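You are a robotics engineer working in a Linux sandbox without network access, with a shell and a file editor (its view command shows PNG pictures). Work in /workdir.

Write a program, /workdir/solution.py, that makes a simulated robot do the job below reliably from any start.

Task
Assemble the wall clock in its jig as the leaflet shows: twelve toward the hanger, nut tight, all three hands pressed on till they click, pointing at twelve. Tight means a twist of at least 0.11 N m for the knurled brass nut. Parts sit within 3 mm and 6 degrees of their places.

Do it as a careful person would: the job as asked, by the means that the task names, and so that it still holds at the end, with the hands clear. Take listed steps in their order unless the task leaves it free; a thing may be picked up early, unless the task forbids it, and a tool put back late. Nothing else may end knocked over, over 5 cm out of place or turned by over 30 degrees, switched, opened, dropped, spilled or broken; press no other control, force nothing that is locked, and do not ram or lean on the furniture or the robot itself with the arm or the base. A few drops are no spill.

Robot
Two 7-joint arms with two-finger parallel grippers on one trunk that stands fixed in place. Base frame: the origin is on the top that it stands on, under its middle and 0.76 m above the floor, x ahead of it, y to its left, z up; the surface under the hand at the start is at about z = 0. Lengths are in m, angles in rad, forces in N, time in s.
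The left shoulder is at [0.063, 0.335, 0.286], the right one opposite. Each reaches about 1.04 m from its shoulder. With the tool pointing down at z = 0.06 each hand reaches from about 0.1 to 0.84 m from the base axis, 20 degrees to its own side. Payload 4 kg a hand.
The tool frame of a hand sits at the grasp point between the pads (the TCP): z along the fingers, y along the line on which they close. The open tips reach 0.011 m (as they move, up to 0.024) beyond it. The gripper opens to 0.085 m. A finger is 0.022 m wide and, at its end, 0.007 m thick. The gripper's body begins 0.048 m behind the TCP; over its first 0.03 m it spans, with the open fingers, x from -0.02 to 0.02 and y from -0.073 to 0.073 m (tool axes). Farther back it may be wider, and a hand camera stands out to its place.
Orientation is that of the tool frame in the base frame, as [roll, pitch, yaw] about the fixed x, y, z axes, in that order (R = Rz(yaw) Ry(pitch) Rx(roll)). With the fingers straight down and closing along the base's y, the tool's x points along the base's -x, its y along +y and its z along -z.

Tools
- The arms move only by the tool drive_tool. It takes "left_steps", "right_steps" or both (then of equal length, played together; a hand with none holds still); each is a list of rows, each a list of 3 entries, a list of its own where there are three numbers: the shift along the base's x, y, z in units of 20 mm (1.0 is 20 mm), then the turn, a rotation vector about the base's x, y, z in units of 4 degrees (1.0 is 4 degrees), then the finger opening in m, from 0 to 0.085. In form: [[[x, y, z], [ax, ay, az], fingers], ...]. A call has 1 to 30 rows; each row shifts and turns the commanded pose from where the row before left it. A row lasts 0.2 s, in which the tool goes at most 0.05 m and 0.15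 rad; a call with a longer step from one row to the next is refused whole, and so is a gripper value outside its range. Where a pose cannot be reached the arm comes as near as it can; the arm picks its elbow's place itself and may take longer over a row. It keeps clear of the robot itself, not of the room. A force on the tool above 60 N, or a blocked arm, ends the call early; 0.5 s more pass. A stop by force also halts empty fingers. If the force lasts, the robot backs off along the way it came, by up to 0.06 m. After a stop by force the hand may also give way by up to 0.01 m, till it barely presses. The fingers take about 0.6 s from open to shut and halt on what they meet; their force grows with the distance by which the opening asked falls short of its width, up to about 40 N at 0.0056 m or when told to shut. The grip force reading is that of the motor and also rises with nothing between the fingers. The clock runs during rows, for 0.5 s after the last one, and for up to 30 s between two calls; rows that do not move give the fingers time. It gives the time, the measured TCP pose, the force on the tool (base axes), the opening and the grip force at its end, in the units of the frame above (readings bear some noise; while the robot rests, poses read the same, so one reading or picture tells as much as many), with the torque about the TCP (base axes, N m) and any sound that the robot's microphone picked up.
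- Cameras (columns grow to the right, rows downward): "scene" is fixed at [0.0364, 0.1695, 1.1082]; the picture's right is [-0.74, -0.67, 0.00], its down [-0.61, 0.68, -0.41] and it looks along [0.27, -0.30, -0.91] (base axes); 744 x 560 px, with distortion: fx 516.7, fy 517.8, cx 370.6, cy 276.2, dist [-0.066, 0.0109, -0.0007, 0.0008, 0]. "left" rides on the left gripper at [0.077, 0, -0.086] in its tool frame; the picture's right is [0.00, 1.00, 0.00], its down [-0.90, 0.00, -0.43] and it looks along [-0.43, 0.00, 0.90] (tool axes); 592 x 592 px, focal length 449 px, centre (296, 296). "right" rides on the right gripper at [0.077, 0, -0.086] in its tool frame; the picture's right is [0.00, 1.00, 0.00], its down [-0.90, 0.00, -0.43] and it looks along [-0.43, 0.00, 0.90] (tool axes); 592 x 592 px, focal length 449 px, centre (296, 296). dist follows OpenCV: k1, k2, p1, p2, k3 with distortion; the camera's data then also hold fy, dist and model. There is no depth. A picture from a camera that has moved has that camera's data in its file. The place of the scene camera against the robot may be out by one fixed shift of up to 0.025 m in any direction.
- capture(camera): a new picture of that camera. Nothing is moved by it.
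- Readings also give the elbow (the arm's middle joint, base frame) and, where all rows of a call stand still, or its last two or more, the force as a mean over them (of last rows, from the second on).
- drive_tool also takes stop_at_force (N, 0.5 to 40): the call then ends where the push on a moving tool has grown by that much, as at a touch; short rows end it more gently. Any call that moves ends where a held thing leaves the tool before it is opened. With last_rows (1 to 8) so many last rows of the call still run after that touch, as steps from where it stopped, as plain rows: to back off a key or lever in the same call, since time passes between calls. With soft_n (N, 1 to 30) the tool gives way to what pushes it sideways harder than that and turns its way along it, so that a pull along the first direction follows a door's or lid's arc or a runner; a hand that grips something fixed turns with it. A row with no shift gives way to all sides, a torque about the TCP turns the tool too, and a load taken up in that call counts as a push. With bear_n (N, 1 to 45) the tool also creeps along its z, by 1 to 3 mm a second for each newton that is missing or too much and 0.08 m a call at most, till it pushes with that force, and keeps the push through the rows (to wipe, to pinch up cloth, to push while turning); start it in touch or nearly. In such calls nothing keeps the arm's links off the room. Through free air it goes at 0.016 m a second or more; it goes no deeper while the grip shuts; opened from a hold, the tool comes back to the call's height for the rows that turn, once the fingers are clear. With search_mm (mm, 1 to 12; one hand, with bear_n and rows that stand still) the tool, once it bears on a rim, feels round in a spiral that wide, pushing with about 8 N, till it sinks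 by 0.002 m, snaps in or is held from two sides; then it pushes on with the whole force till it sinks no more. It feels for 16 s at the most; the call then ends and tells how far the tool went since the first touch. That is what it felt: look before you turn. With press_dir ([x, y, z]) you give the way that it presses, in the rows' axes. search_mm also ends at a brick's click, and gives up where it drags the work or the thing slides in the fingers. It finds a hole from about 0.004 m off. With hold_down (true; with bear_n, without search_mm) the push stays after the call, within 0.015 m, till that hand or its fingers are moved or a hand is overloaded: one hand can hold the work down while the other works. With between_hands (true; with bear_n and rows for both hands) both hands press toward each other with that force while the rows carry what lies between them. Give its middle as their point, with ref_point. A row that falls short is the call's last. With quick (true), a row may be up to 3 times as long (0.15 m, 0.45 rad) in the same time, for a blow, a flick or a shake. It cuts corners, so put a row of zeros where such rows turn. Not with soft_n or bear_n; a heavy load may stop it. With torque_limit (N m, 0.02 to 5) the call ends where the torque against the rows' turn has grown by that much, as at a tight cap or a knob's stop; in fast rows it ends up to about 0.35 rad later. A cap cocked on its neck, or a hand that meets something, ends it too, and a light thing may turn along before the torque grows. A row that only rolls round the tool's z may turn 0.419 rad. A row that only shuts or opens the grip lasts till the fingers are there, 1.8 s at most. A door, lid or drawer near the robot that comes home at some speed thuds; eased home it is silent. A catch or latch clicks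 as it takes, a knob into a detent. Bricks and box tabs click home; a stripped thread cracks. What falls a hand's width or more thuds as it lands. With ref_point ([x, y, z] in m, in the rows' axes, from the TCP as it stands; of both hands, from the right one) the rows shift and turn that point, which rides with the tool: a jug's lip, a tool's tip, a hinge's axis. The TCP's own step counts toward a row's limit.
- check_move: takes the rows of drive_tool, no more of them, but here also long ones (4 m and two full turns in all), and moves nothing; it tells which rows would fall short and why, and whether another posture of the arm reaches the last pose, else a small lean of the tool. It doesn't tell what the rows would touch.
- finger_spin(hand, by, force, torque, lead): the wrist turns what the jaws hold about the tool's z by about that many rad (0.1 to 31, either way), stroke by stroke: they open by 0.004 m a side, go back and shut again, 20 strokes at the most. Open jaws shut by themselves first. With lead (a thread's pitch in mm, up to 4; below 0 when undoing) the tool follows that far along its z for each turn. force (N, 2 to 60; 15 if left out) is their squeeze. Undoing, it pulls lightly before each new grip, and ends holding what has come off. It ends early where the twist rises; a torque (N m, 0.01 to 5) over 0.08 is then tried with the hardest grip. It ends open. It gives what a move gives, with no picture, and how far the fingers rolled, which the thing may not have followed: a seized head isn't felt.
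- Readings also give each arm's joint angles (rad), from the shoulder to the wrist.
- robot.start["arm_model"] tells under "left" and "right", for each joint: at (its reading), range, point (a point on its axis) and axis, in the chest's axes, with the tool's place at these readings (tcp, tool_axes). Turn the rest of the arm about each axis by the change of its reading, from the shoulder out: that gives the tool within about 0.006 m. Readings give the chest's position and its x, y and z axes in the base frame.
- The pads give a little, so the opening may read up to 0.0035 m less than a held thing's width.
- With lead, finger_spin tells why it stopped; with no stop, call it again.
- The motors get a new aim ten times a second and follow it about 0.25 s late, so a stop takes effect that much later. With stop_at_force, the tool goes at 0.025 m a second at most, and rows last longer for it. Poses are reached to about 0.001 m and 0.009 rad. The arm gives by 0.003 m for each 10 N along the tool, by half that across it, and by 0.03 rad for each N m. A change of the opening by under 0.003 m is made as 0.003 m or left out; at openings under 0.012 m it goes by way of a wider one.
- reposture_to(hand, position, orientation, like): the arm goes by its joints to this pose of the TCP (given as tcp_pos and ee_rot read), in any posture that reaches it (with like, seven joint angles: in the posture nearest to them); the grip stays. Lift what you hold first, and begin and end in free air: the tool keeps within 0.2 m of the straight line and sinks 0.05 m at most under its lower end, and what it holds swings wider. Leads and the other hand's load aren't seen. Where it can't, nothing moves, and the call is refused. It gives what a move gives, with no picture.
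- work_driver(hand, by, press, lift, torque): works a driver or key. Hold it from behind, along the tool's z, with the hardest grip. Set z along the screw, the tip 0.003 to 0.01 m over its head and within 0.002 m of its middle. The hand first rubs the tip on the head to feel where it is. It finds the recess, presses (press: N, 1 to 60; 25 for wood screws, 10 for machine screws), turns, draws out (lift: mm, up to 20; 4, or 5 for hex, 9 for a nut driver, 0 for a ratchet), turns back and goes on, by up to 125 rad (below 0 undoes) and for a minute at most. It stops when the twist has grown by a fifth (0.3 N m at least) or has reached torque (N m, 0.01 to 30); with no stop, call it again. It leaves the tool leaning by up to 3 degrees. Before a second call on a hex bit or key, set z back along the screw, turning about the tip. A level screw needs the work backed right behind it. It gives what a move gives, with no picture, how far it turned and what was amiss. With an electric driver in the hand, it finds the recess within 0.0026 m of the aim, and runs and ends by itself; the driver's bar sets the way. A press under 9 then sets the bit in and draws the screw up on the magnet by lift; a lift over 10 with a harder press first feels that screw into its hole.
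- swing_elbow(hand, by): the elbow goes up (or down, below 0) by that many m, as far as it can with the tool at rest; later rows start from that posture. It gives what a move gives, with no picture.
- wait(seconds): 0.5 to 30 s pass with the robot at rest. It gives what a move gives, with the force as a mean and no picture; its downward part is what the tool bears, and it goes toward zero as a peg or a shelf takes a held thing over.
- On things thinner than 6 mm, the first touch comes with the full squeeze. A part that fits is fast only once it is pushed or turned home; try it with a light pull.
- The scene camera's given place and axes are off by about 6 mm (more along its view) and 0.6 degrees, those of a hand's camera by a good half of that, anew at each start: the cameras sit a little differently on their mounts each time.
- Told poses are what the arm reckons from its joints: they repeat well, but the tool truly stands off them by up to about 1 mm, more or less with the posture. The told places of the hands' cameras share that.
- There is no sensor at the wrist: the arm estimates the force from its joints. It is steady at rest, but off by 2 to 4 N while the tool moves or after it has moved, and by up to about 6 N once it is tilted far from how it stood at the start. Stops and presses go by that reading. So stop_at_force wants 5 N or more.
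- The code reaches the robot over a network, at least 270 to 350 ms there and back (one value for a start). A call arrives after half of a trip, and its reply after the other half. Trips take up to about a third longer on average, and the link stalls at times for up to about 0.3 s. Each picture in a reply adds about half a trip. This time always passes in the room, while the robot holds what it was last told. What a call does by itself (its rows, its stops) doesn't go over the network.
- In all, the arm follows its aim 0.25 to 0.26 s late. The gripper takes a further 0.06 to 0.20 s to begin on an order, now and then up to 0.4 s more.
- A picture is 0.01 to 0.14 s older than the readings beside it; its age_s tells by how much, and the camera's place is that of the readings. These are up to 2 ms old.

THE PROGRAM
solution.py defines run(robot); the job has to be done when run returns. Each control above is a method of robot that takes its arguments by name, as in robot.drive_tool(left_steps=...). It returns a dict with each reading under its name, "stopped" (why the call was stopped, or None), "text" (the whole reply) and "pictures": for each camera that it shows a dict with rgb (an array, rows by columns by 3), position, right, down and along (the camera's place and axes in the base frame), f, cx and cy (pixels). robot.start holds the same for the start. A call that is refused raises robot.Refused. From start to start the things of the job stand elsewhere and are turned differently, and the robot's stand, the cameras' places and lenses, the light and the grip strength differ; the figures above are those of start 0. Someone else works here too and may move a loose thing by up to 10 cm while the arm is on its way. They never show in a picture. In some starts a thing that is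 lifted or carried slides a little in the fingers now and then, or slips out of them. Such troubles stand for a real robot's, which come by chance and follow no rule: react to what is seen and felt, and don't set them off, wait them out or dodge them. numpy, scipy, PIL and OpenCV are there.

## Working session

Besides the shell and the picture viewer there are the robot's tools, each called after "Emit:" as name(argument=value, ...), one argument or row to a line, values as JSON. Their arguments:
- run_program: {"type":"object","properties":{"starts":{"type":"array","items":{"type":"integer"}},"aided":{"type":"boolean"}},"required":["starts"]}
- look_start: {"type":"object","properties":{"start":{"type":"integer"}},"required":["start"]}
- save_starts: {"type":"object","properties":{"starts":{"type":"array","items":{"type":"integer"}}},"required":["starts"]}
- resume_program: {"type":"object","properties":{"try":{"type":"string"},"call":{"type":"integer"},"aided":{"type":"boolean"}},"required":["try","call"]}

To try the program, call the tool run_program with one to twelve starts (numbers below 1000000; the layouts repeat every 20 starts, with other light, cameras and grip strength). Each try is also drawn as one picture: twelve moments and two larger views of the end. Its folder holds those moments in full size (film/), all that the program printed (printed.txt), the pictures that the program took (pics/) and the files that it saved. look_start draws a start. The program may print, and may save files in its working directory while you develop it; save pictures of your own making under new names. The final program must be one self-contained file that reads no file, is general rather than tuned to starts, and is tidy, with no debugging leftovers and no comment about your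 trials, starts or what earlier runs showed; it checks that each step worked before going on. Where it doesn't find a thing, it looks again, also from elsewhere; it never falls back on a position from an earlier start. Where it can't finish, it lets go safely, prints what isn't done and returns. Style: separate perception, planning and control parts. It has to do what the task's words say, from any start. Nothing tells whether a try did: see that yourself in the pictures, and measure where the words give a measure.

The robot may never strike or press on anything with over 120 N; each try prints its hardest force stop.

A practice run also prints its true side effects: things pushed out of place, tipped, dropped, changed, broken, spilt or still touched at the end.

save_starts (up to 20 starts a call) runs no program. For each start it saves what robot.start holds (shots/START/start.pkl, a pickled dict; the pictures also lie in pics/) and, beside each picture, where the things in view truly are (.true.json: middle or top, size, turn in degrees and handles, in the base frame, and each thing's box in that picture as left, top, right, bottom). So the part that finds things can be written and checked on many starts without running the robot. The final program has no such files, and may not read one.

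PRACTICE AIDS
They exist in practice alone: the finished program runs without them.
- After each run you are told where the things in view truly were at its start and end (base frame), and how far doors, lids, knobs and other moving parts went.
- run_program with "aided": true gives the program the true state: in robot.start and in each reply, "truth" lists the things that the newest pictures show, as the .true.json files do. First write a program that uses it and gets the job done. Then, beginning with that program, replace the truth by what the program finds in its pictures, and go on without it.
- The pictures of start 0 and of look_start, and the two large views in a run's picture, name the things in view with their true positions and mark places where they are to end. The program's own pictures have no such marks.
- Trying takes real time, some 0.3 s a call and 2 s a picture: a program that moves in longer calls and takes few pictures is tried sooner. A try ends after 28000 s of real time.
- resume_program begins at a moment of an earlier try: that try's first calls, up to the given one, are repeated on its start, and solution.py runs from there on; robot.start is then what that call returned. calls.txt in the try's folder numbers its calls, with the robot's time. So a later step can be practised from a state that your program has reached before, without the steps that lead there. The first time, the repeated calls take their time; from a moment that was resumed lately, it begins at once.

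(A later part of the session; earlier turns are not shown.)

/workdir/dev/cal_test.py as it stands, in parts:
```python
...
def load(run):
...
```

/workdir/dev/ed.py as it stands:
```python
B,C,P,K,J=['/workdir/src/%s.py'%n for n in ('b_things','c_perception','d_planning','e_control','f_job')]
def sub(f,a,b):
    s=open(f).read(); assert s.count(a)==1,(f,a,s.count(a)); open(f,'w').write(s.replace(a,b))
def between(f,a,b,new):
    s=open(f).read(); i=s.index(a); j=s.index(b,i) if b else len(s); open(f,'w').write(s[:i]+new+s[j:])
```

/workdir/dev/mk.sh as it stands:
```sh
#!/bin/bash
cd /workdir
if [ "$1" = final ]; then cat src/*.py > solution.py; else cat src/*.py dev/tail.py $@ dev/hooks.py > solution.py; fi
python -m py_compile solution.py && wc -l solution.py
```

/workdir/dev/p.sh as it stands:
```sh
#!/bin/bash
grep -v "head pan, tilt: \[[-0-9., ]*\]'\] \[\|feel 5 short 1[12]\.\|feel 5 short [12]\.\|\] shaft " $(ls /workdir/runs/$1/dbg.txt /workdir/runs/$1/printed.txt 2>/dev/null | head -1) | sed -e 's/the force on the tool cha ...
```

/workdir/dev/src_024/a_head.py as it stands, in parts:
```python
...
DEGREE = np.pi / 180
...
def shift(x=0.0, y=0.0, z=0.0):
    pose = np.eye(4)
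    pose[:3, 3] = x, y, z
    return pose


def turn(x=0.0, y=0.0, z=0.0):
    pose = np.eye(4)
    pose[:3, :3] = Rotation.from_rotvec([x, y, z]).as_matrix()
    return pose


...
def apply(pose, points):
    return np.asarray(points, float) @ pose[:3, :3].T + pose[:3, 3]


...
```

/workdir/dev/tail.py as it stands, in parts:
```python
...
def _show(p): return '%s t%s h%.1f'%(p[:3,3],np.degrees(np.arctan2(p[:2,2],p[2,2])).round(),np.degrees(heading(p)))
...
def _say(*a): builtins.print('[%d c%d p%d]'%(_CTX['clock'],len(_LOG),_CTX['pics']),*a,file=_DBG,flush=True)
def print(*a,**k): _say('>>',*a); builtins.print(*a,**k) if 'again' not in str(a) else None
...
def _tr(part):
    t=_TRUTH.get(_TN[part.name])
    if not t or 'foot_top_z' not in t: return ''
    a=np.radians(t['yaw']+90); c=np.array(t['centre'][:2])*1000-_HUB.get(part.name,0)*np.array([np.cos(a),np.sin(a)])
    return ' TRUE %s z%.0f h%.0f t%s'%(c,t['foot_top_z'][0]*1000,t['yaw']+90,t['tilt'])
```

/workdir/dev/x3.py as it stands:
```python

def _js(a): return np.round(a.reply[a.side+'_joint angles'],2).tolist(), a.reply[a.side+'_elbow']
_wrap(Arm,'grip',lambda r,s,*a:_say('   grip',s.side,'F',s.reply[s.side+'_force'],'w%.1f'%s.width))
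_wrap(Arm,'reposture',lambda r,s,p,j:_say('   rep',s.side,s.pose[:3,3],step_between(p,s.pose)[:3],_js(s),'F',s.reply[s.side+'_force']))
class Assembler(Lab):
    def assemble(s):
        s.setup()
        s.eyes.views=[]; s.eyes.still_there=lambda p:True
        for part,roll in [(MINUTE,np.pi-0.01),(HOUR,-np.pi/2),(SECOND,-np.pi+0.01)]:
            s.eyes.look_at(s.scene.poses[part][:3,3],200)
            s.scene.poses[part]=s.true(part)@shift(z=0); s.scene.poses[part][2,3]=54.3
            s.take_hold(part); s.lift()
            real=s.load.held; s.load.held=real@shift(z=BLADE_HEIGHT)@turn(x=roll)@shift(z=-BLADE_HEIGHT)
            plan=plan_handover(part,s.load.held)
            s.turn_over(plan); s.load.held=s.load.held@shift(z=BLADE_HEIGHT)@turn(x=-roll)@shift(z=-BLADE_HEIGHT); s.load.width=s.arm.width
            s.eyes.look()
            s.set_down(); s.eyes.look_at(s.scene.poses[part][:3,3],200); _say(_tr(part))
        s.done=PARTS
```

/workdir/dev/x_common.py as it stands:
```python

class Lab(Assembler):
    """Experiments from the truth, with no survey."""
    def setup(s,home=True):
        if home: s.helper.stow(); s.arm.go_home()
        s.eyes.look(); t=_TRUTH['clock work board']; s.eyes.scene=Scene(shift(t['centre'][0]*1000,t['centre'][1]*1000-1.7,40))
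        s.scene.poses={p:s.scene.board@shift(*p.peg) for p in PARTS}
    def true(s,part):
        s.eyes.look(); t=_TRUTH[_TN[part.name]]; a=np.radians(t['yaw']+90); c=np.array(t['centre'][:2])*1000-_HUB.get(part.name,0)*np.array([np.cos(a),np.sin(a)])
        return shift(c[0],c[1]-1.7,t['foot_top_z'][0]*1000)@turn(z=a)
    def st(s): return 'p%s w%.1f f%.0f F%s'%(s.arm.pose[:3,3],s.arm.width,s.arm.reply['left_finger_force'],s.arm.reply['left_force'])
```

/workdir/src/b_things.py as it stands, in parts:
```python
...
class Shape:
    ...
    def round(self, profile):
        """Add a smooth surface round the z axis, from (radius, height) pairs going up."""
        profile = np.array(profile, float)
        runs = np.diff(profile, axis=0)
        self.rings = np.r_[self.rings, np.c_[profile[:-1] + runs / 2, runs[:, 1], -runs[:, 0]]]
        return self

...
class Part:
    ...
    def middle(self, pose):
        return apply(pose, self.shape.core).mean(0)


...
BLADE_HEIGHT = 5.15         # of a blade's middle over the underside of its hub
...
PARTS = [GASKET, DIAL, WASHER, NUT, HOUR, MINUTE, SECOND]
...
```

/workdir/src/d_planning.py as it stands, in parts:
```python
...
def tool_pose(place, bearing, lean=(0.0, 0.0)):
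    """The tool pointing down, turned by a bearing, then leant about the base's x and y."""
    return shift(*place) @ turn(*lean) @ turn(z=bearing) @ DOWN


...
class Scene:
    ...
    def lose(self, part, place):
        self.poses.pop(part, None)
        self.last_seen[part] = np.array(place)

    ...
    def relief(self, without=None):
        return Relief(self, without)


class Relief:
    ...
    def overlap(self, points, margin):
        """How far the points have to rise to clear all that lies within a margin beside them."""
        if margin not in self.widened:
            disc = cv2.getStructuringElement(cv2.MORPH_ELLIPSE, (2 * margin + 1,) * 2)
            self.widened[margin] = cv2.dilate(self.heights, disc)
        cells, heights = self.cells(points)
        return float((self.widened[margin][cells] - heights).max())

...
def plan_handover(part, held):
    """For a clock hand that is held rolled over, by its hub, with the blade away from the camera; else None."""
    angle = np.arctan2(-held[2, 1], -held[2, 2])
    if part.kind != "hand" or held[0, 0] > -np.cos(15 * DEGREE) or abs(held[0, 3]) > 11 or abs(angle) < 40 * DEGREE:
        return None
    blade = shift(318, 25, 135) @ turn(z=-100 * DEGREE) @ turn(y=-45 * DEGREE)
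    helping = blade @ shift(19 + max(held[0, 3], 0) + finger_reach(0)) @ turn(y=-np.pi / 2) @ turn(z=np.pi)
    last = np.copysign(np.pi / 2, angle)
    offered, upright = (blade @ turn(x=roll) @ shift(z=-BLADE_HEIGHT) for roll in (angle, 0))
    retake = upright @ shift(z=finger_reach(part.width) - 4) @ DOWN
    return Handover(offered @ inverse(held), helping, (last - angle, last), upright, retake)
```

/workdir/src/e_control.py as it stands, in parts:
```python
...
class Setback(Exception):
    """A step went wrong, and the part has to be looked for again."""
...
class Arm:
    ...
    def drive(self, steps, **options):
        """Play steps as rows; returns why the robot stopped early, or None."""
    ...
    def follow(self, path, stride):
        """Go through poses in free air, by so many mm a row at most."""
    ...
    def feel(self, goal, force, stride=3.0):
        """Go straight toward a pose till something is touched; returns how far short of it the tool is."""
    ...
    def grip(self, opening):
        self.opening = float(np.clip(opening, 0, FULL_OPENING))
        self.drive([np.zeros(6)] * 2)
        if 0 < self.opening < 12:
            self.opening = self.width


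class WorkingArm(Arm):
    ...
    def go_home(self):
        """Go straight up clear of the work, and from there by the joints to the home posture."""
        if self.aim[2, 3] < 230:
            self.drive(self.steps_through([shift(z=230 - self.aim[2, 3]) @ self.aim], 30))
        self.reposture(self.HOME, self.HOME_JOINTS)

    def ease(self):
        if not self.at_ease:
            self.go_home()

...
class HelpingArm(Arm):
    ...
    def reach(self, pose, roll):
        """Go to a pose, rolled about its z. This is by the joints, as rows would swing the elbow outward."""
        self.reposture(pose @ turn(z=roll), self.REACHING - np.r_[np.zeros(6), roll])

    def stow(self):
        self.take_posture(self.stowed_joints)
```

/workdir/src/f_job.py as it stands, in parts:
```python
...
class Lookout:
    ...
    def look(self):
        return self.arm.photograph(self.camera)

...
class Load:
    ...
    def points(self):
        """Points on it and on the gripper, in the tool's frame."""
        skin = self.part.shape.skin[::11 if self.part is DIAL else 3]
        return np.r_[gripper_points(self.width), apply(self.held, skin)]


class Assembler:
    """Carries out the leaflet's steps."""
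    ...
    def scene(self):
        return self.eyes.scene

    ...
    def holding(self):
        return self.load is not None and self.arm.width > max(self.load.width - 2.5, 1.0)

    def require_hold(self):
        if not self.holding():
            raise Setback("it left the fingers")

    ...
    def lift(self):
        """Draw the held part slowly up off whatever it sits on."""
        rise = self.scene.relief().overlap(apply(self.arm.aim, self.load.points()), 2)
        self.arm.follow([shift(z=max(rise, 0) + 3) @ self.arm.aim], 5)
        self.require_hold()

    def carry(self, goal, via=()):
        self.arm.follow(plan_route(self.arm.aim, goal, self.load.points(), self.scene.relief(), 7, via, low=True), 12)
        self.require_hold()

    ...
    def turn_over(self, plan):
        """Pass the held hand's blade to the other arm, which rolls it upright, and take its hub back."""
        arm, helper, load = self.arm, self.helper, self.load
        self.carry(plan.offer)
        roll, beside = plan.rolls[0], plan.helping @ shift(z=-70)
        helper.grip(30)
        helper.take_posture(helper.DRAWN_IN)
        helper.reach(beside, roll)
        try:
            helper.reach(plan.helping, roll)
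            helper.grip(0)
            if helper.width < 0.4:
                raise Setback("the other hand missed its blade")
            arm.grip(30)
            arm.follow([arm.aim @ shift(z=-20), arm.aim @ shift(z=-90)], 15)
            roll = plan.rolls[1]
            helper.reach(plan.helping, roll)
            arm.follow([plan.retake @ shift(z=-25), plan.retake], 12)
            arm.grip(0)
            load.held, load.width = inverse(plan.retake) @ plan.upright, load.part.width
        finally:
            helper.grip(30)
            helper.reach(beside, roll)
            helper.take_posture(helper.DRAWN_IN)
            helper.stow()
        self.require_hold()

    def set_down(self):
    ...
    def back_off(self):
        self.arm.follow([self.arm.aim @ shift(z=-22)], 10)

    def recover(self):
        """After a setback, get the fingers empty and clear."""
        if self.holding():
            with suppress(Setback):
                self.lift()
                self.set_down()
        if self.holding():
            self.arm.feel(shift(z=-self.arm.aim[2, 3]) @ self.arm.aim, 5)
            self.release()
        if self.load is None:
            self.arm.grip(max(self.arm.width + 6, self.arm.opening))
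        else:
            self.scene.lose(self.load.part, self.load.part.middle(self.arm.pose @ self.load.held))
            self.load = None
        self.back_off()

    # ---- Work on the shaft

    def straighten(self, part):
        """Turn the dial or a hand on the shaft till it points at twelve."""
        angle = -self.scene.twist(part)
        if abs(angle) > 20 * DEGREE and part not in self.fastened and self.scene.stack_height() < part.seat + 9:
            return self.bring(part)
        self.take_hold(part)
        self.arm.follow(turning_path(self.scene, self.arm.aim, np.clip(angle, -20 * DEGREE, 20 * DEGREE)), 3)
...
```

```bash
cd /workdir; dev/p.sh 026_start2 5 70 200 | grep -v "home right"
```

```text
[40 c15 p3] rep right [ 229. -311.9 440.8] [ 0.2 -0. 0.3] ([0.03, -0.15, -0.06, 1.6, -0.0, 1.95, -0.48], [-0.0031, -0.3369, 0.7018]) F [-1.3, 1.3, -1.3]
[45 c16 p3] rep right [304.1 -53.5 214.7] [-0.1 -0. 0. ] ([0.25, 0.13, -0.03, 2.47, -1.42, 0.7, 0.76], [0.1148, -0.3221, 0.703]) F [1.3, 0.9, 0.0]
[47 c17 p3] rep right [312.4 -4.8 165.1] [-0.4 -0.1 -0.1] ([0.72, 0.35, 0.33, 2.48, -1.82, 0.76, 1.07], [0.1741, -0.237, 0.6801]) F [1.8, 0.4, -0.7]
[49 c18 p3] grip right F [2.0, 1.6, -0.9] w1.5
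[51 c19 p3] grip left F [-0.4, 0.8, 3.1] w30.1
[55 c21 p3] grip right F [1.7, 1.0, -2.1] w30.1
[66 c22 p3] rep right [304.2 -53.3 214.3] [ 0. 0.2 -0.4] ([0.36, 0.13, 0.09, 2.48, -1.43, 0.71, -2.37], [0.1119, -0.3159, 0.7031]) F [0.8, 0.6, -0.3]
[72 c23 p3] rep right [ 228.6 -311.7 440.6] [-0.2 0.2 0.1] ([0.11, -0.15, 0.01, 1.6, 0.0, 1.95, -0.5], [-0.003, -0.3421, 0.7018]) F [-1.2, 0.7, 0.2]
[82 c24 p3] rep right [ 515.7 -288.9 581.8] [-0. -0. 0.2] ([-0.4, 0.1, -0.51, 0.99, -0.01, 1.56, 2.66], [0.094, -0.3508, 0.705]) F [0.1, -0.7, -0.4]
[82 c24 p3] >> Stopped: it found no way there; nothing moved
[84 c25 p3] set down [262.4 38.4 49.2] t[ 180. -179.] h-0.1 [ 0. 0. -0.]
[100 c29 p3] grip left F [0.0, 0.8, 1.3] w23.2
[103 c31 p3] grip left F [1.0, -0.3, 1.7] w29.1
[108 c34 p3] >> Not fitted: gasket, dial, washer, nut, hour hand, minute hand, second hand
[108 c34 p3] end cpu 4
```

```bash
cd /workdir/dev; python - <<'E'
from ed import *
sub(J,'arm.follow([arm.aim @ shift(z=-20), arm.aim @ shift(z=-90)], 15)','arm.follow([arm.aim @ shift(z=-30)], 10)')
sub(J,'arm.follow([plan.retake @ shift(z=-25), plan.retake], 12)','arm.follow([plan.retake @ shift(z=-30), plan.retake], 10)')
sub(J,'''            roll = plan.rolls[1]
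            helper.reach(plan.helping, roll)
''','''            helper.roll(plan.rolls[1] - roll)
            roll = plan.rolls[1]
''')
sub(K,'''    def stow(self):''','''    def roll(self, angle):
        if self.drive([np.r_[0, 0, 0, self.aim[:3, 2] * angle / 9]] * 9):
            raise Setback("the other hand was stopped")

    def stow(self):''')
E
cd ..; dev/mk.sh dev/x_common.py dev/x3.py
```

```text
1813 solution.py
```

Emit:
run_program(
  starts=[2],
  aided=true,
)

```text
start 2: the program ran to its end; ended at 185 s after 63 calls; force stops 0; side effects: none; picture: runs/027_start2/film.png
truly, at the start (base frame, m): rubber gasket middle [0.307, -0.005, 0.054], turned -90.0 degrees; berry clock dial middle [0.255, 0.33, 0.057], turned -55.0 degrees; steel washer middle [0.307, -0.07, 0.053], turned -90.0 degrees; knurled brass nut middle [0.307, -0.132, 0.054], turned -90.0 degrees; hour hand middle [0.21, -0.005, 0.057], turned -90.0 degrees; minute hand middle [0.221, -0.069, 0.057], turned -90.0 degrees; second hand middle [0.221, -0.132, 0.058], turned -90.0 degrees; leaflet middle [0.58, -0.115, 0.373], turned -90.0 degrees; drying box door middle [0.451, -0.076, 0.127], turned to 0.0 degrees (shut 0.0, open 110.0); drying box knob middle [0.444, -0.254, 0.08], turned to -35.0 degrees (shut -35.0, open 35.0); drying box plug middle [0.37, -0.448, 0.16], turned 180.0 degrees; clock movement middle [0.268, 0.13, 0.066], turned -90.0 degrees; clock work board middle [0.255, 0.13, 0.03], turned -90.0 degrees; drying box cord middle [0.421, -0.39, 0.031]; press screw middle [0.67, 0.319, 0.203], turned to 0.0 degrees (shut 0.0, open 1620.0)
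truly, at the end (base frame, m): rubber gasket middle [0.307, -0.005, 0.054], turned -90.0 degrees; berry clock dial middle [0.255, 0.33, 0.057], turned -55.0 degrees; steel washer middle [0.307, -0.07, 0.053], turned -90.0 degrees; knurled brass nut middle [0.307, -0.132, 0.054], turned -90.0 degrees; hour hand middle [0.325, 0.01, 0.042], turned 179.0 degrees; minute hand middle [0.29, 0.042, 0.043], turned 82.0 degrees; second hand middle [0.221, -0.132, 0.058], turned -90.0 degrees; clock movement middle [0.268, 0.13, 0.066], turned -90.0 degrees; clock work board middle [0.255, 0.13, 0.03], turned -90.0 degrees; drying box door middle [0.451, -0.076, 0.127], turned to 0.0 degrees (shut 0.0, open 110.0); leaflet middle [0.58, -0.115, 0.373], turned -90.0 degrees
truly, parts that move: drying box door turns from 0 (shut) to 110 (open) degrees: 0 at the start, 0 to 0 on the way, 0 at the end; drying box knob turns from -35 (shut) to 35 (open) degrees: -35 at the start, -35 to -35 on the way, -35 at the end; press screw turns from 0 (shut) to 1620 (open) degrees: 0 at the start, 0 to 0 on the way, 0 at the end; press ram slides from 0 (shut) to 36 (open) mm: 0 at the start, 0 to 0 on the way, 0 at the end; press plate slides from 0 (shut) to 14 (open) mm: -0 at the start, -0 to -0 on the way, -0 at the end
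Stopped: it left the fingers
Not fitted: gasket, dial, washer, nut, hour hand, minute hand, second hand
```

```bash
cd /workdir; dev/p.sh 027_start2 5 90 200 | grep -v "home right\|rep right .2[23]\|rep right . *51"; python - <<'E'
import pickle
st,L=pickle.load(open('/workdir/runs/027_start2/log.pkl','rb'))
print([r['right_elbow'][1] for n,k,r in L if 'right_steps' in k])
E
```

```text
[40 c15 p3] rep right [ 229.3 -311.6 440.5] [ 0.5 0.3 -0. ] ([0.04, -0.15, -0.04, 1.6, -0.0, 1.95, -0.49], [-0.0019, -0.3382, 0.7021]) F [-0.3, 1.4, 0.3]
[45 c16 p3] rep right [303.4 -53.6 214.3] [-0.7 0.1 -0.7] ([0.26, 0.13, -0.02, 2.48, -1.42, 0.7, 0.76], [0.1141, -0.3208, 0.7031]) F [0.7, 0.9, -0.4]
[47 c17 p3] rep right [312.7 -5.2 165.5] [-0. -0.2 0. ] ([0.55, 0.34, 0.1, 2.48, -1.85, 0.67, 1.09], [0.1831, -0.261, 0.6821]) F [1.6, 0.5, 0.4]
[49 c18 p3] grip right F [1.7, 0.5, -0.5] w1.5
[51 c19 p3] grip left F [1.0, 0.8, 4.2] w30.1
[59 c23 p3] grip left F [-0.6, 1.7, 1.9] w13.6
[60 c24 p3] grip right F [0.4, 0.4, -0.9] w30.1
[65 c25 p3] rep right [304.2 -54. 215.4] [ 0.1 -0.3 0.4] ([0.32, 0.12, 0.04, 2.48, -1.43, 0.7, -2.37], [0.1112, -0.319, 0.703]) F [-0.4, -0.3, -2.0]
[71 c26 p3] rep right [ 228.5 -311.8 440.5] [-0.3 0.1 -0. ] ([0.14, -0.15, 0.04, 1.6, 0.0, 1.95, -0.51], [-0.0029, -0.3439, 0.702]) F [1.5, 2.1, 0.4]
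[81 c28 p4] set down [262.5 38.3 54.1] t[-180. 179.] h0.0 [ 0. 0. -0.]
[96 c32 p4] grip left F [-0.7, 0.3, 0.7] w22.9
[101 c36 p5] TRUE [318. 38.] z40 h180 t180
[112 c43 p7] grip left F [1.0, 2.6, 0.8] w13.9
[125 c47 p7] grip right F [2.6, 1.6, -0.8] w30.1
[136 c48 p7] rep right [ 229. -311.8 441. ] [0.2 0.1 0.5] ([0.06, -0.15, -0.03, 1.6, -0.0, 1.95, -0.48], [-0.003, -0.3387, 0.7019]) F [0.4, 1.2, 1.3]
[141 c49 p7] rep right [303.7 -53.3 215. ] [-0.4 0.3 0.2] ([0.16, 0.13, -0.14, 2.47, -1.42, 0.68, -0.8], [0.1149, -0.3271, 0.703]) F [0.5, 0.6, 0.8]
[143 c50 p7] rep right [312.5 -4.6 164.9] [-0.2 0.2 -0.4] ([0.66, 0.35, 0.24, 2.48, -1.83, 0.72, -0.48], [0.1771, -0.2461, 0.681]) F [0.6, 1.7, -0.6]
[145 c51 p7] grip right F [0.9, 0.6, -0.7] w14.9
[146 c52 p7] grip left F [-1.5, -0.4, 3.0] w30.1
[154 c56 p7] grip left F [2.3, 1.0, 3.8] w5.6
[156 c57 p7] grip right F [0.8, 0.4, 0.5] w30.1
[158 c58 p7] rep right [304.1 -53.4 214.8] [-0. 0.2 0. ] ([0.27, 0.13, -0.01, 2.48, -1.43, 0.7, 0.78], [0.1131, -0.3209, 0.7029]) F [1.2, 0.3, -0.9]
[163 c59 p7] rep right [ 228.7 -312. 440.8] [-0.1 -0.1 0.3] ([0.13, -0.16, 0.03, 1.6, 0.0, 1.95, -0.51], [-0.0031, -0.3439, 0.702]) F [0.5, 2.1, -0.3]
[173 c60 p7] >> Stopped: it left the fingers
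[182 c62 p7] !! drive_tool None ['heard: thud'] [0.2731, 0.1089, 0.2361] 0.0853 
[184 c63 p7] >> Not fitted: gasket, dial, washer, nut, hour hand, minute hand, second hand
[184 c63 p7] end cpu 6
[-0.3529, -0.261, -0.397, -0.3958, -0.3479, -0.2471, -0.2351, -0.2339]
```

```bash
cd /workdir; python - <<'E'
import pickle,glob
for f in sorted(glob.glob('/workdir/runs/024*/log.pkl')):
    st,L=pickle.load(open(f,'rb'))
    w=[(round(r['left_width']*1000,1),round(r['left_finger_force'])) for n,k,r in L if n=='drive_tool' and abs(k['left_steps'][0][2]-0.028)<1e-6]
    print(f[18:30],w[:6])
E
grep -c "again" runs/024*/dbg.txt; grep -h "again" runs/024_start3{12,13,14,15,16,17,18,19,20,21,22}/dbg.txt | cut -c1-120
```

```text
start312/log [(32.0, 17), (32.0, 17), (32.0, 16), (32.0, 16), (32.0, 16), (32.0, 17)]
start313/log [(32.0, 10), (32.0, 10), (32.0, 10), (32.0, 10), (28.1, 0), (27.6, 0)]
start314/log [(32.0, 10), (32.0, 10), (32.0, 10), (32.0, 21), (28.1, 0), (28.1, 0)]
start315/log [(32.0, 16), (32.0, 15), (32.0, 15), (32.0, 18), (27.9, 0), (27.9, 0)]
start316/log [(32.0, 20), (32.0, 20), (32.0, 21), (32.0, 21), (28.4, 0), (28.4, 0)]
start317/log [(32.0, 14), (32.0, 15), (32.0, 14), (32.0, 14), (32.0, 15), (32.0, 14)]
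start318/log [(31.9, 16), (31.9, 16), (31.9, 16), (31.9, 17), (27.6, 0), (27.6, 0)]
start319/log [(31.9, 18), (31.9, 17), (31.9, 18), (31.9, 18), (28.3, 0), (28.3, 0)]
start320/log [(32.0, 15), (32.0, 15), (32.0, 15), (32.0, 15), (27.6, 0), (27.6, 0)]
start321/log [(32.0, 17), (32.0, 17), (32.0, 17), (32.0, 18), (32.0, 17), (32.0, 18)]
start322/log [(32.0, 13), (32.0, 13), (32.0, 14), (32.0, 13), (27.6, 0), (27.6, 0)]
start323/log [(32.0, 12), (32.0, 13), (32.0, 12), (32.0, 12), (32.0, 12), (27.7, 0)]
runs/024_start312/dbg.txt:0
runs/024_start313/dbg.txt:0
runs/024_start314/dbg.txt:0
runs/024_start315/dbg.txt:1
runs/024_start316/dbg.txt:0
runs/024_start317/dbg.txt:0
runs/024_start318/dbg.txt:0
runs/024_start319/dbg.txt:0
runs/024_start320/dbg.txt:0
runs/024_start321/dbg.txt:0
runs/024_start322/dbg.txt:0
runs/024_start323/dbg.txt:20
[147 c76 p26] >> washer: it is no longer where it was; trying again
```

```bash
cd /workdir; dev/p.sh 024_start315 2 22 200; grep -c inspect runs/024*/dbg.txt
```

```text
[100 c53 p18] confirm gasket 2 [305.9 130.5 56.9] t[ 0. -0.] h0.1 0.44 
[116 c63 p21] held dial [ 0.8 -0.9 0.7] [ 1. 0.5 -0.3] 
[140 c72 p24] confirm dial 2 [306.6 129.4 60.6] t[ 0. -0.] h-0.3 0.72 
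[147 c76 p26] >> washer: it is no longer where it was; trying again
[172 c87 p30] inspect washer [357.8 -69.5 51.5] t[-0. 1.] h134.9 0.72 
[179 c89 p31] confirm washer 4 [357.8 -69.5 52.5] t[2. 1.] h134.8 0.70 
[198 c98 p33] feel 5 short 3.0 F [0.3, 0.4, 1.6]
[206 c102 p33] home left
[215 c106 p35] confirm washer 2 [306. 130.5 65.6] t[-0. 1.] h135.2 0.43 
[220 c108 p36] confirm nut 1 [ 358. -131.4 49.3] t[ 0. -0.] h-0.1 0.35 
[247 c119 p41] inspect nut [ 357.9 -131.4 49.5] t[-1. -1.] h-135.0 0.51 
[254 c121 p42] confirm nut 4 [ 357.7 -131.3 49.8] t[ 1. -1.] h-135.0 0.50 
[274 c130 p44] feel 5 short 4.7 F [-1.9, -0.6, 1.8]
[288 c137 p46] confirm nut 2 [305.4 130. 72.8] t[1. 1.] h-135.0 0.50 
[351 c144 p46] !! drive_tool None [': row 7 (row 7: joint 6, 7 at its end ; short by 0.001 m and 0.122 rad)'] [0.3028, 0.1305, 0.0943] 0.0312 
[473 c150 p46] !! drive_tool None [': row 7 (row 7: joint 6, 7 at its end ; short by 0.001 m and 0.122 rad)'] [0.3028, 0.1306, 0.0943] 0.0312 
[493 c151 p46] !! finger_spin TWIST ['fingers rolled: 0.035', 'strokes: 2'] [0.3038, 0.1293, 0.0939] 0.0308 [-0.2 1.2 -1.7 2.2 1.2 1.4 0.3]
[508 c154 p46] !! finger_spin TWIST ['fingers rolled: 0.035', 'strokes: 2'] [0.305, 0.1296, 0.0931] 0.0308 [-0.2 1. -1.5 2.2 1.2 1.2 -0.5]
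[522 c157 p46] !! finger_spin TWIST ['fingers rolled: 0.035', 'strokes: 2'] [0.3046, 0.1299, 0.093] 0.0308 [-0.2 1. -1.5 2.2 1.2 1.2 -0.4]
[533 c160 p46] home left
[543 c164 p48] confirm nut 2 [305.7 130.4 66.5] t[1. 0.] h-0.3 0.38 
runs/024_start312/dbg.txt:0
runs/024_start313/dbg.txt:0
runs/024_start314/dbg.txt:0
runs/024_start315/dbg.txt:2
runs/024_start316/dbg.txt:0
runs/024_start317/dbg.txt:0
runs/024_start318/dbg.txt:0
runs/024_start319/dbg.txt:0
runs/024_start320/dbg.txt:0
runs/024_start321/dbg.txt:0
runs/024_start322/dbg.txt:0
runs/024_start323/dbg.txt:1
```

```bash
cd /workdir/dev; python - <<'E'
from ed import *
sub(J,'''            helper.roll(plan.rolls[1] - roll)
            roll = plan.rolls[1]
''','''            roll = plan.rolls[1]
            helper.reach(beside, roll)
            helper.reach(plan.helping, roll)
''')
between(K,'    def roll(self, angle):','    def stow(self):','')
between(J,'    def recover(self):','    # ---- Work on the shaft','''    def recover(self):
        """After a setback, get the fingers empty and clear, and the arm at ease."""
        arm = self.arm
        if self.holding():
            with suppress(Setback):
                self.lift()
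                self.set_down()
        if self.load is not None:
            if arm.width > arm.opening + 0.8:   # it is still there, though not as it was gripped
                arm.feel(shift(z=-arm.aim[2, 3]) @ arm.aim, 5)
            self.scene.lose(self.load.part, self.load.part.middle(arm.pose @ self.load.held))
            self.load = None
        arm.grip(max(arm.width + 6, arm.opening))
        try:
            self.back_off()
        except Setback:
            arm.go_home()

''')
sub(K,'''        if 0 < self.opening < 12:
            self.opening = self.width
''','''        if 0 < self.opening < 12:
            self.opening = self.width
''')
E
cat > x_flip.py <<'E'

_FLIPPED=set(); _thread=Assembler.thread_on
def _flipping(s):
    part=s.load.part
    if part.kind!='hand' or part in _FLIPPED: return _thread(s)
    _FLIPPED.add(part)
    rng=np.random.default_rng(int(abs(s.arm.robot.start['left_tcp_pos'][0])*1e5)+PARTS.index(part))
    real=s.load.held; F=shift(z=BLADE_HEIGHT)@turn(x=np.pi-0.01)@shift(z=-BLADE_HEIGHT)
    s.load.held=real@F; s.turn_over(plan_handover(part,s.load.held)); s.load.held=s.load.held@F
    goal=tool_pose(apply(s.scene.board,(rng.uniform(-50,40),rng.uniform(-200,-30),0)),rng.uniform(0,3.6),rng.uniform(-0.4,0.4,2))
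    goal=shift(z=s.scene.relief().overlap(apply(goal,s.load.points()),4)+rng.uniform(3,12))@goal
    s.carry(goal); s.arm.grip(30); s.arm.grip(0); s.eyes.look(); _say('FLIP',part.name,_show(goal@s.load.held),_tr(part))
    s.require_hold()
Assembler.thread_on=_flipping
_LIMIT=[2500,1200]
E
cd ..; dev/mk.sh dev/x_flip.py
```

```text
1798 solution.py
```

Emit:
run_program(
  starts=[402,404,405,413,408,411],
  aided=true,
)

```text
start 402: the program ran to its end; ended at 580 s after 177 calls; force stops 0; side effects: none; picture: runs/028_start402/film.png
truly, at the start (base frame, m): rubber gasket middle [0.307, -0.005, 0.054], turned -90.0 degrees; berry clock dial middle [0.255, 0.33, 0.057], turned -55.0 degrees; steel washer middle [0.307, -0.07, 0.053], turned -90.0 degrees; knurled brass nut middle [0.307, -0.132, 0.054], turned -90.0 degrees; hour hand middle [0.21, -0.005, 0.057], turned -90.0 degrees; minute hand middle [0.221, -0.069, 0.057], turned -90.0 degrees; second hand middle [0.221, -0.132, 0.058], turned -90.0 degrees; leaflet middle [0.58, -0.115, 0.373], turned -90.0 degrees; drying box door middle [0.451, -0.076, 0.127], turned to 0.0 degrees (shut 0.0, open 110.0); drying box knob middle [0.444, -0.254, 0.08], turned to -35.0 degrees (shut -35.0, open 35.0); press screw middle [0.67, 0.319, 0.203], turned to 0.0 degrees (shut 0.0, open 1620.0); clock movement middle [0.268, 0.13, 0.066], turned -90.0 degrees; drying box cord middle [0.421, -0.39, 0.031]; clock work board middle [0.255, 0.13, 0.03], turned -90.0 degrees; press ram middle [0.67, 0.3, 0.101], slid to 0.0 (shut 0.0, open 0.036); press plate middle [0.67, 0.3, 0.069], slid to -0.0 (shut 0.0, open 0.014)
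truly, at the end (base frame, m): berry clock dial middle [0.256, 0.13, 0.067], turned -90.0 degrees; knurled brass nut middle [0.255, 0.13, 0.071], turned -114.0 degrees; hour hand middle [0.344, 0.013, 0.043], turned -10.0 degrees; minute hand middle [0.221, -0.069, 0.057], turned -90.0 degrees; second hand middle [0.222, -0.132, 0.058], turned -90.0 degrees; clock movement middle [0.268, 0.13, 0.066], turned -89.0 degrees; clock work board middle [0.255, 0.13, 0.03], turned -90.0 degrees; leaflet middle [0.58, -0.115, 0.373], turned -90.0 degrees; drying box door middle [0.451, -0.076, 0.127], turned to 0.0 degrees (shut 0.0, open 110.0)
truly, parts that move: drying box door turns from 0 (shut) to 110 (open) degrees: 0 at the start, 0 to 0 on the way, 0 at the end; drying box knob turns from -35 (shut) to 35 (open) degrees: -35 at the start, -35 to -35 on the way, -35 at the end; press screw turns from 0 (shut) to 1620 (open) degrees: 0 at the start, 0 to 0 on the way, 0 at the end; press ram slides from 0 (shut) to 36 (open) mm: 0 at the start, 0 to 0 on the way, 0 at the end; press plate slides from 0 (shut) to 14 (open) mm: -0 at the start, -0 to -0 on the way, -0 at the end; kitchen scale tare button slides from 0 (shut) to 2 (open) mm: -0 at the start, -0 to -0 on the way, -0 at the end
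Stopped: it found no way there; nothing moved
Not fitted: hour hand, minute hand, second hand

start 404: the program ran to its end; ended at 579 s after 178 calls; force stops 0; side effects: none; picture: runs/028_start404/film.png
truly, at the start (base frame, m): rubber gasket middle [0.307, -0.005, 0.054], turned -90.0 degrees; berry clock dial middle [0.255, 0.33, 0.057], turned -55.0 degrees; steel washer middle [0.307, -0.07, 0.053], turned -90.0 degrees; knurled brass nut middle [0.307, -0.132, 0.054], turned -90.0 degrees; hour hand middle [0.21, -0.005, 0.057], turned -90.0 degrees; minute hand middle [0.221, -0.069, 0.057], turned -90.0 degrees; second hand middle [0.221, -0.132, 0.058], turned -90.0 degrees; leaflet middle [0.58, -0.115, 0.373], turned -90.0 degrees; drying box door middle [0.451, -0.076, 0.127], turned to 0.0 degrees (shut 0.0, open 110.0); drying box knob middle [0.444, -0.254, 0.08], turned to -35.0 degrees (shut -35.0, open 35.0); clock movement middle [0.268, 0.13, 0.066], turned -90.0 degrees; press screw middle [0.67, 0.319, 0.203], turned to 0.0 degrees (shut 0.0, open 1620.0); clock work board middle [0.255, 0.13, 0.03], turned -90.0 degrees; drying box plug middle [0.37, -0.448, 0.16], turned 180.0 degrees; press ram middle [0.67, 0.3, 0.101], slid to 0.0 (shut 0.0, open 0.036); press plate middle [0.67, 0.3, 0.069], slid to -0.0 (shut 0.0, open 0.014)
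truly, at the end (base frame, m): berry clock dial middle [0.255, 0.13, 0.067], turned -93.0 degrees; knurled brass nut middle [0.255, 0.13, 0.071], turned -114.0 degrees; hour hand middle [0.324, 0.053, 0.043], turned 169.0 degrees; minute hand middle [0.221, -0.069, 0.057], turned -90.0 degrees; second hand middle [0.221, -0.132, 0.058], turned -90.0 degrees; clock work board middle [0.255, 0.13, 0.03], turned -90.0 degrees; leaflet middle [0.58, -0.115, 0.373], turned -90.0 degrees; drying box door middle [0.451, -0.076, 0.127], turned to 0.0 degrees (shut 0.0, open 110.0)
truly, parts that move: drying box door turns from 0 (shut) to 110 (open) degrees: 0 at the start, 0 to 0 on the way, 0 at the end; drying box knob turns from -35 (shut) to 35 (open) degrees: -35 at the start, -35 to -35 on the way, -35 at the end; press screw turns from 0 (shut) to 1620 (open) degrees: 0 at the start, 0 to 0 on the way, 0 at the end; press ram slides from 0 (shut) to 36 (open) mm: 0 at the start, 0 to 0 on the way, 0 at the end; press plate slides from 0 (shut) to 14 (open) mm: -0 at the start, -0 to -0 on the way, -0 at the end; kitchen scale tare button slides from 0 (shut) to 2 (open) mm: -0 at the start, -0 to -0 on the way, -0 at the end
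Stopped: it found no way there; nothing moved
Not fitted: hour hand, minute hand, second hand

start 405: the program ran to its end; ended at 578 s after 176 calls; force stops 0; side effects: none; picture: runs/028_start405/film.png
truly, at the start (base frame, m): rubber gasket middle [0.357, -0.005, 0.054], turned -90.0 degrees; berry clock dial middle [0.305, 0.33, 0.057], turned -55.0 degrees; steel washer middle [0.357, -0.07, 0.053], turned -90.0 degrees; knurled brass nut middle [0.357, -0.132, 0.054], turned -90.0 degrees; hour hand middle [0.26, -0.005, 0.057], turned -90.0 degrees; minute hand middle [0.271, -0.069, 0.057], turned -90.0 degrees; second hand middle [0.271, -0.132, 0.058], turned -90.0 degrees; leaflet middle [0.63, -0.115, 0.373], turned -90.0 degrees; drying box door middle [0.501, -0.076, 0.127], turned to 0.0 degrees (shut 0.0, open 110.0); drying box knob middle [0.494, -0.254, 0.08], turned to -35.0 degrees (shut -35.0, open 35.0); drying box plug middle [0.42, -0.448, 0.16], turned 180.0 degrees; clock movement middle [0.318, 0.13, 0.066], turned -90.0 degrees; clock work board middle [0.305, 0.13, 0.03], turned -90.0 degrees; press screw middle [0.72, 0.319, 0.203], turned to 0.0 degrees (shut 0.0, open 1620.0); drying box cord middle [0.471, -0.39, 0.031]; press ram middle [0.72, 0.3, 0.101], slid to 0.0 (shut 0.0, open 0.036)
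truly, at the end (base frame, m): berry clock dial middle [0.305, 0.13, 0.067], turned -94.0 degrees; hour hand middle [0.315, 0.021, 0.065], turned 170.0 degrees; minute hand middle [0.271, -0.069, 0.057], turned -90.0 degrees; second hand middle [0.271, -0.132, 0.058], turned -90.0 degrees; clock work board middle [0.305, 0.13, 0.03], turned -90.0 degrees; drying box door middle [0.501, -0.076, 0.127], turned to 0.0 degrees (shut 0.0, open 110.0); leaflet middle [0.63, -0.115, 0.373], turned -90.0 degrees
truly, parts that move: drying box door turns from 0 (shut) to 110 (open) degrees: 0 at the start, 0 to 0 on the way, 0 at the end; drying box knob turns from -35 (shut) to 35 (open) degrees: -35 at the start, -35 to -35 on the way, -35 at the end; press screw turns from 0 (shut) to 1620 (open) degrees: 0 at the start, 0 to 0 on the way, 0 at the end; press ram slides from 0 (shut) to 36 (open) mm: 0 at the start, 0 to 0 on the way, 0 at the end; press plate slides from 0 (shut) to 14 (open) mm: -0 at the start, -0 to -0 on the way, -0 at the end; kitchen scale tare button slides from 0 (shut) to 2 (open) mm: -0 at the start, -0 to -0 on the way, -0 at the end
Stopped: it found no way there; nothing moved
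Not fitted: hour hand, minute hand, second hand

start 413: the program ran to its end; ended at 562 s after 172 calls; force stops 0; side effects: none; picture: runs/028_start413/film.png
truly, at the start (base frame, m): rubber gasket middle [0.357, -0.105, 0.054], turned -90.0 degrees; berry clock dial middle [0.305, 0.23, 0.057], turned -55.0 degrees; steel washer middle [0.357, -0.17, 0.053], turned -90.0 degrees; knurled brass nut middle [0.357, -0.232, 0.054], turned -90.0 degrees; hour hand middle [0.261, -0.105, 0.057], turned -90.0 degrees; minute hand middle [0.271, -0.169, 0.057], turned -90.0 degrees; second hand middle [0.272, -0.232, 0.058], turned -90.0 degrees; leaflet middle [0.63, -0.215, 0.373], turned -90.0 degrees; drying box plug middle [0.42, -0.548, 0.16], turned -180.0 degrees; drying box door middle [0.501, -0.176, 0.127], turned to 0.0 degrees (shut 0.0, open 110.0); drying box knob middle [0.494, -0.354, 0.08], turned to -35.0 degrees (shut -35.0, open 35.0); press screw middle [0.72, 0.22, 0.203], turned to 0.0 degrees (shut 0.0, open 1620.0); drying box cord middle [0.472, -0.49, 0.031]; press ram middle [0.72, 0.2, 0.101], slid to 0.0 (shut 0.0, open 0.036); clock movement middle [0.318, 0.03, 0.066], turned -90.0 degrees; press plate middle [0.72, 0.2, 0.069], slid to -0.0 (shut 0.0, open 0.014)
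truly, at the end (base frame, m): berry clock dial middle [0.305, 0.03, 0.067], turned -93.0 degrees; hour hand middle [0.322, 0.05, 0.069], turned -178.0 degrees; minute hand middle [0.271, -0.169, 0.057], turned -90.0 degrees; second hand middle [0.272, -0.232, 0.058], turned -90.0 degrees; clock work board middle [0.305, 0.03, 0.03], turned -90.0 degrees; leaflet middle [0.63, -0.215, 0.373], turned -90.0 degrees; drying box door middle [0.501, -0.176, 0.127], turned to 0.0 degrees (shut 0.0, open 110.0)
truly, parts that move: drying box door turns from 0 (shut) to 110 (open) degrees: 0 at the start, 0 to 0 on the way, 0 at the end; drying box knob turns from -35 (shut) to 35 (open) degrees: -35 at the start, -35 to -35 on the way, -35 at the end; press screw turns from 0 (shut) to 1620 (open) degrees: 0 at the start, 0 to 0 on the way, 0 at the end; press ram slides from 0 (shut) to 36 (open) mm: 0 at the start, 0 to 0 on the way, 0 at the end; press plate slides from 0 (shut) to 14 (open) mm: -0 at the start, -0 to -0 on the way, -0 at the end
Stopped: it found no way there; nothing moved
Not fitted: hour hand, minute hand, second hand

start 408: the program ran to its end; ended at 561 s after 174 calls; force stops 0; side effects: none; picture: runs/028_start408/film.png
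truly, at the start (base frame, m): rubber gasket middle [0.307, -0.005, 0.054], turned -90.0 degrees; berry clock dial middle [0.255, 0.33, 0.057], turned -55.0 degrees; steel washer middle [0.307, -0.07, 0.053], turned -90.0 degrees; knurled brass nut middle [0.307, -0.132, 0.054], turned -90.0 degrees; hour hand middle [0.21, -0.005, 0.057], turned -90.0 degrees; minute hand middle [0.221, -0.069, 0.057], turned -90.0 degrees; second hand middle [0.221, -0.132, 0.058], turned -90.0 degrees; leaflet middle [0.58, -0.115, 0.373], turned -90.0 degrees; drying box door middle [0.451, -0.076, 0.127], turned to 0.0 degrees (shut 0.0, open 110.0); drying box knob middle [0.444, -0.254, 0.08], turned to -35.0 degrees (shut -35.0, open 35.0); drying box plug middle [0.37, -0.448, 0.16], turned 180.0 degrees; clock movement middle [0.268, 0.13, 0.066], turned -90.0 degrees; clock work board middle [0.255, 0.13, 0.03], turned -90.0 degrees; drying box cord middle [0.421, -0.39, 0.031]; press screw middle [0.67, 0.319, 0.203], turned to 0.0 degrees (shut 0.0, open 1620.0)
truly, at the end (base frame, m): berry clock dial middle [0.255, 0.131, 0.067], turned -89.0 degrees; knurled brass nut middle [0.255, 0.13, 0.071], turned -109.0 degrees; hour hand middle [0.321, 0.045, 0.043], turned 168.0 degrees; minute hand middle [0.221, -0.069, 0.057], turned -90.0 degrees; second hand middle [0.221, -0.132, 0.058], turned -90.0 degrees; clock work board middle [0.255, 0.13, 0.03], turned -90.0 degrees; drying box door middle [0.451, -0.076, 0.127], turned to 0.0 degrees (shut 0.0, open 110.0); leaflet middle [0.58, -0.115, 0.373], turned -90.0 degrees
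truly, parts that move: drying box door turns from 0 (shut) to 110 (open) degrees: 0 at the start, 0 to 0 on the way, 0 at the end; drying box knob turns from -35 (shut) to 35 (open) degrees: -35 at the start, -35 to -35 on the way, -35 at the end; press screw turns from 0 (shut) to 1620 (open) degrees: 0 at the start, 0 to 0 on the way, 0 at the end; press ram slides from 0 (shut) to 36 (open) mm: 0 at the start, 0 to 0 on the way, 0 at the end; kitchen scale tare button slides from 0 (shut) to 2 (open) mm: -0 at the start, -0 to -0 on the way, -0 at the end; press plate slides from 0 (shut) to 14 (open) mm: -0 at the start, -0 to -0 on the way, -0 at the end
Stopped: it found no way there; nothing moved
Not fitted: hour hand, minute hand, second hand

start 411: the program ran to its end; ended at 583 s after 176 calls; force stops 0; side effects: none; picture: runs/028_start411/film.png
truly, at the start (base frame, m): rubber gasket middle [0.357, -0.005, 0.054], turned -90.0 degrees; berry clock dial middle [0.305, 0.33, 0.057], turned -55.0 degrees; steel washer middle [0.357, -0.07, 0.053], turned -90.0 degrees; knurled brass nut middle [0.357, -0.132, 0.054], turned -90.0 degrees; hour hand middle [0.26, -0.005, 0.057], turned -90.0 degrees; minute hand middle [0.271, -0.069, 0.057], turned -90.0 degrees; second hand middle [0.271, -0.132, 0.058], turned -90.0 degrees; leaflet middle [0.63, -0.115, 0.373], turned -90.0 degrees; drying box door middle [0.501, -0.076, 0.127], turned to 0.0 degrees (shut 0.0, open 110.0); drying box knob middle [0.494, -0.254, 0.08], turned to -35.0 degrees (shut -35.0, open 35.0); drying box plug middle [0.42, -0.448, 0.16], turned 180.0 degrees; clock movement middle [0.318, 0.13, 0.066], turned -90.0 degrees; clock work board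 middle [0.305, 0.13, 0.03], turned -90.0 degrees; drying box cord middle [0.471, -0.39, 0.031]; press screw middle [0.72, 0.319, 0.203], turned to 0.0 degrees (shut 0.0, open 1620.0); press ram middle [0.72, 0.3, 0.101], slid to 0.0 (shut 0.0, open 0.036)
truly, at the end (base frame, m): berry clock dial middle [0.304, 0.13, 0.067], turned -96.0 degrees; hour hand middle [0.33, 0.049, 0.043], turned 153.0 degrees; minute hand middle [0.271, -0.069, 0.057], turned -90.0 degrees; second hand middle [0.271, -0.132, 0.058], turned -90.0 degrees; clock work board middle [0.305, 0.13, 0.03], turned -90.0 degrees; drying box door middle [0.501, -0.076, 0.127], turned to 0.0 degrees (shut 0.0, open 110.0); leaflet middle [0.63, -0.115, 0.373], turned -90.0 degrees
truly, parts that move: drying box door turns from 0 (shut) to 110 (open) degrees: 0 at the start, 0 to 0 on the way, 0 at the end; drying box knob turns from -35 (shut) to 35 (open) degrees: -35 at the start, -35 to -35 on the way, -35 at the end; press screw turns from 0 (shut) to 1620 (open) degrees: 0 at the start, 0 to 0 on the way, 0 at the end; press ram slides from 0 (shut) to 36 (open) mm: 0 at the start, 0 to 0 on the way, 0 at the end; press plate slides from 0 (shut) to 14 (open) mm: -0 at the start, -0 to -0 on the way, -0 at the end; kitchen scale tare button slides from 0 (shut) to 2 (open) mm: -0 at the start, -0 to -0 on the way, -0 at the end
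Stopped: it found no way there; nothing moved
Not fitted: hour hand, minute hand, second hand
```

```bash
cd /workdir/dev; python - <<'E'
from ed import *
sub(J,'''            roll = plan.rolls[1]
            helper.reach(beside, roll)
            helper.reach(plan.helping, roll)
''','''            helper.roll(plan.rolls[1] - roll)
            roll = plan.rolls[1]
''')
sub(K,'''    def stow(self):''','''    def roll(self, angle):
        if self.drive([np.r_[0, 0, 0, self.aim[:3, 2] * angle / 10]] * 10):
            raise Setback("the other hand was stopped")

    def stow(self):''')
sub(P,'''    last = np.copysign(np.pi / 2, angle)
''','''    if angle > 150 * DEGREE:    # rolling so far the other way swings the helper's elbow toward the wall
        angle -= 2 * np.pi
    last = np.copysign(np.pi / 2, angle)
''')
E
sed -i 's/\[(MINUTE,np.pi-0.01),(HOUR,-np.pi\/2),(SECOND,-np.pi+0.01)\]/[(HOUR,np.pi-0.01),(SECOND,np.pi\/2)]/' x3.py; sed -i 's/^            s.turn_over(plan); /            with suppress(Setback): s.turn_over(plan)\n            /' x3.py; cd ..; dev/mk.sh dev/x_common.py dev/x3.py; grep -h "confirm dial\|confirm nut\|TWIST" runs/028_start411/dbg.txt | cut -c1-200
```

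```text
1818 solution.py
[143 c74 p24]  confirm dial 2 [307.3 128.9  60. ] t[1. 0.] h0.1 0.67  TRUE [305. 129.] z60 h0 t0
[197 c100 p32]  confirm nut 2 [ 359.6 -132.6   49.2] t[ 1. -0.] h0.4 0.44  TRUE [ 357. -132.] z50 h0 t0
[231 c116 p36]  confirm nut 2 [306.1 129.3  72.8] t[1. 1.] h0.4 0.47  TRUE [305. 130.] z73 h0 t0
[480 c143 p38]  confirm nut 2 [306.5 129.5  66.5] t[ 1. -1.] h0.4 0.40  TRUE [305. 130.] z67 h-24 t0
```

Emit:
run_program(
  starts=[2],
  aided=true,
)

```text
start 2: the program ran to its end; ended at 197 s after 71 calls; force stops 0; side effects: none; picture: runs/029_start2/film.png
truly, at the start (base frame, m): rubber gasket middle [0.307, -0.005, 0.054], turned -90.0 degrees; berry clock dial middle [0.255, 0.33, 0.057], turned -55.0 degrees; steel washer middle [0.307, -0.07, 0.053], turned -90.0 degrees; knurled brass nut middle [0.307, -0.132, 0.054], turned -90.0 degrees; hour hand middle [0.21, -0.005, 0.057], turned -90.0 degrees; minute hand middle [0.221, -0.069, 0.057], turned -90.0 degrees; second hand middle [0.221, -0.132, 0.058], turned -90.0 degrees; leaflet middle [0.58, -0.115, 0.373], turned -90.0 degrees; drying box door middle [0.451, -0.076, 0.127], turned to 0.0 degrees (shut 0.0, open 110.0); drying box knob middle [0.444, -0.254, 0.08], turned to -35.0 degrees (shut -35.0, open 35.0); drying box plug middle [0.37, -0.448, 0.16], turned 180.0 degrees; clock movement middle [0.268, 0.13, 0.066], turned -90.0 degrees; clock work board middle [0.255, 0.13, 0.03], turned -90.0 degrees; drying box cord middle [0.421, -0.39, 0.031]; press screw middle [0.67, 0.319, 0.203], turned to 0.0 degrees (shut 0.0, open 1620.0)
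truly, at the end (base frame, m): rubber gasket middle [0.307, -0.005, 0.054], turned -90.0 degrees; berry clock dial middle [0.255, 0.33, 0.057], turned -55.0 degrees; steel washer middle [0.307, -0.07, 0.053], turned -90.0 degrees; knurled brass nut middle [0.307, -0.132, 0.054], turned -90.0 degrees; hour hand middle [0.283, 0.04, 0.043], turned 89.0 degrees; minute hand middle [0.221, -0.069, 0.057], turned -90.0 degrees; second hand middle [0.218, 0.07, 0.044], turned 1.0 degrees; clock movement middle [0.268, 0.13, 0.066], turned -90.0 degrees; clock work board middle [0.255, 0.13, 0.03], turned -90.0 degrees; drying box door middle [0.451, -0.076, 0.127], turned to 0.0 degrees (shut 0.0, open 110.0); leaflet middle [0.58, -0.115, 0.373], turned -90.0 degrees
truly, parts that move: drying box door turns from 0 (shut) to 110 (open) degrees: 0 at the start, 0 to 0 on the way, 0 at the end; drying box knob turns from -35 (shut) to 35 (open) degrees: -35 at the start, -35 to -35 on the way, -35 at the end; press screw turns from 0 (shut) to 1620 (open) degrees: 0 at the start, 0 to 0 on the way, 0 at the end; press ram slides from 0 (shut) to 36 (open) mm: 0 at the start, 0 to 0 on the way, 0 at the end; press plate slides from 0 (shut) to 14 (open) mm: -0 at the start, -0 to -0 on the way, -0 at the end
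The clock is assembled.
```

```bash
cd /workdir; dev/p.sh 029_start2 5 90 160 | grep -v "home right\|rep right"; python - <<'E'
import pickle
st,L=pickle.load(open('/workdir/runs/029_start2/log.pkl','rb'))
print([r['right_elbow'][1] for n,k,r in L if 'right_steps' in k])
E
```

```text
[50 c18 p3] grip right F [1.5, 1.2, -0.1] w1.5
[52 c19 p3] grip left F [-0.4, 0.9, 3.5] w30.1
[61 c23 p3] grip left F [0.9, 1.2, 2.3] w13.9
[62 c24 p3] grip right F [1.2, 0.0, -0.4] w30.1
[80 c28 p4] set down [264.7 37.9 54.1] t[-180. 179.] h0.0 [ 0. 0. -0.]
[94 c32 p4] grip left F [0.2, 2.6, 3.7] w22.9
[98 c36 p5] TRUE [300.5 39.7] z40 h179 t180
[110 c43 p7] grip left F [-0.4, 4.4, 1.0] w13.9
[123 c47 p7] grip right F [-0.3, 1.0, -0.1] w30.1
[142 c51 p7] grip right F [0.7, 0.8, 0.9] w3.7
[144 c52 p7] grip left F [0.6, -0.2, 2.0] w30.1
[152 c56 p7] grip left F [-1.1, 2.4, 1.3] w8.1
[153 c57 p7] grip right F [1.6, 0.4, -1.7] w30.1
[172 c61 p8] set down [187.6 64.1 49.1] t[ 4. 90.] h0.0 [ 0. 0. -0.]
[188 c65 p8] grip left F [-3.0, 2.8, 0.2] w17.0
[193 c69 p9] TRUE [218.5 41.5] z34 h91 t90
[197 c71 p9] >> The clock is assembled.
[197 c71 p9] end cpu 8
[-0.354, -0.2438, -0.212, -0.212, -0.351, -0.2469, -0.2631, -0.263]
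```

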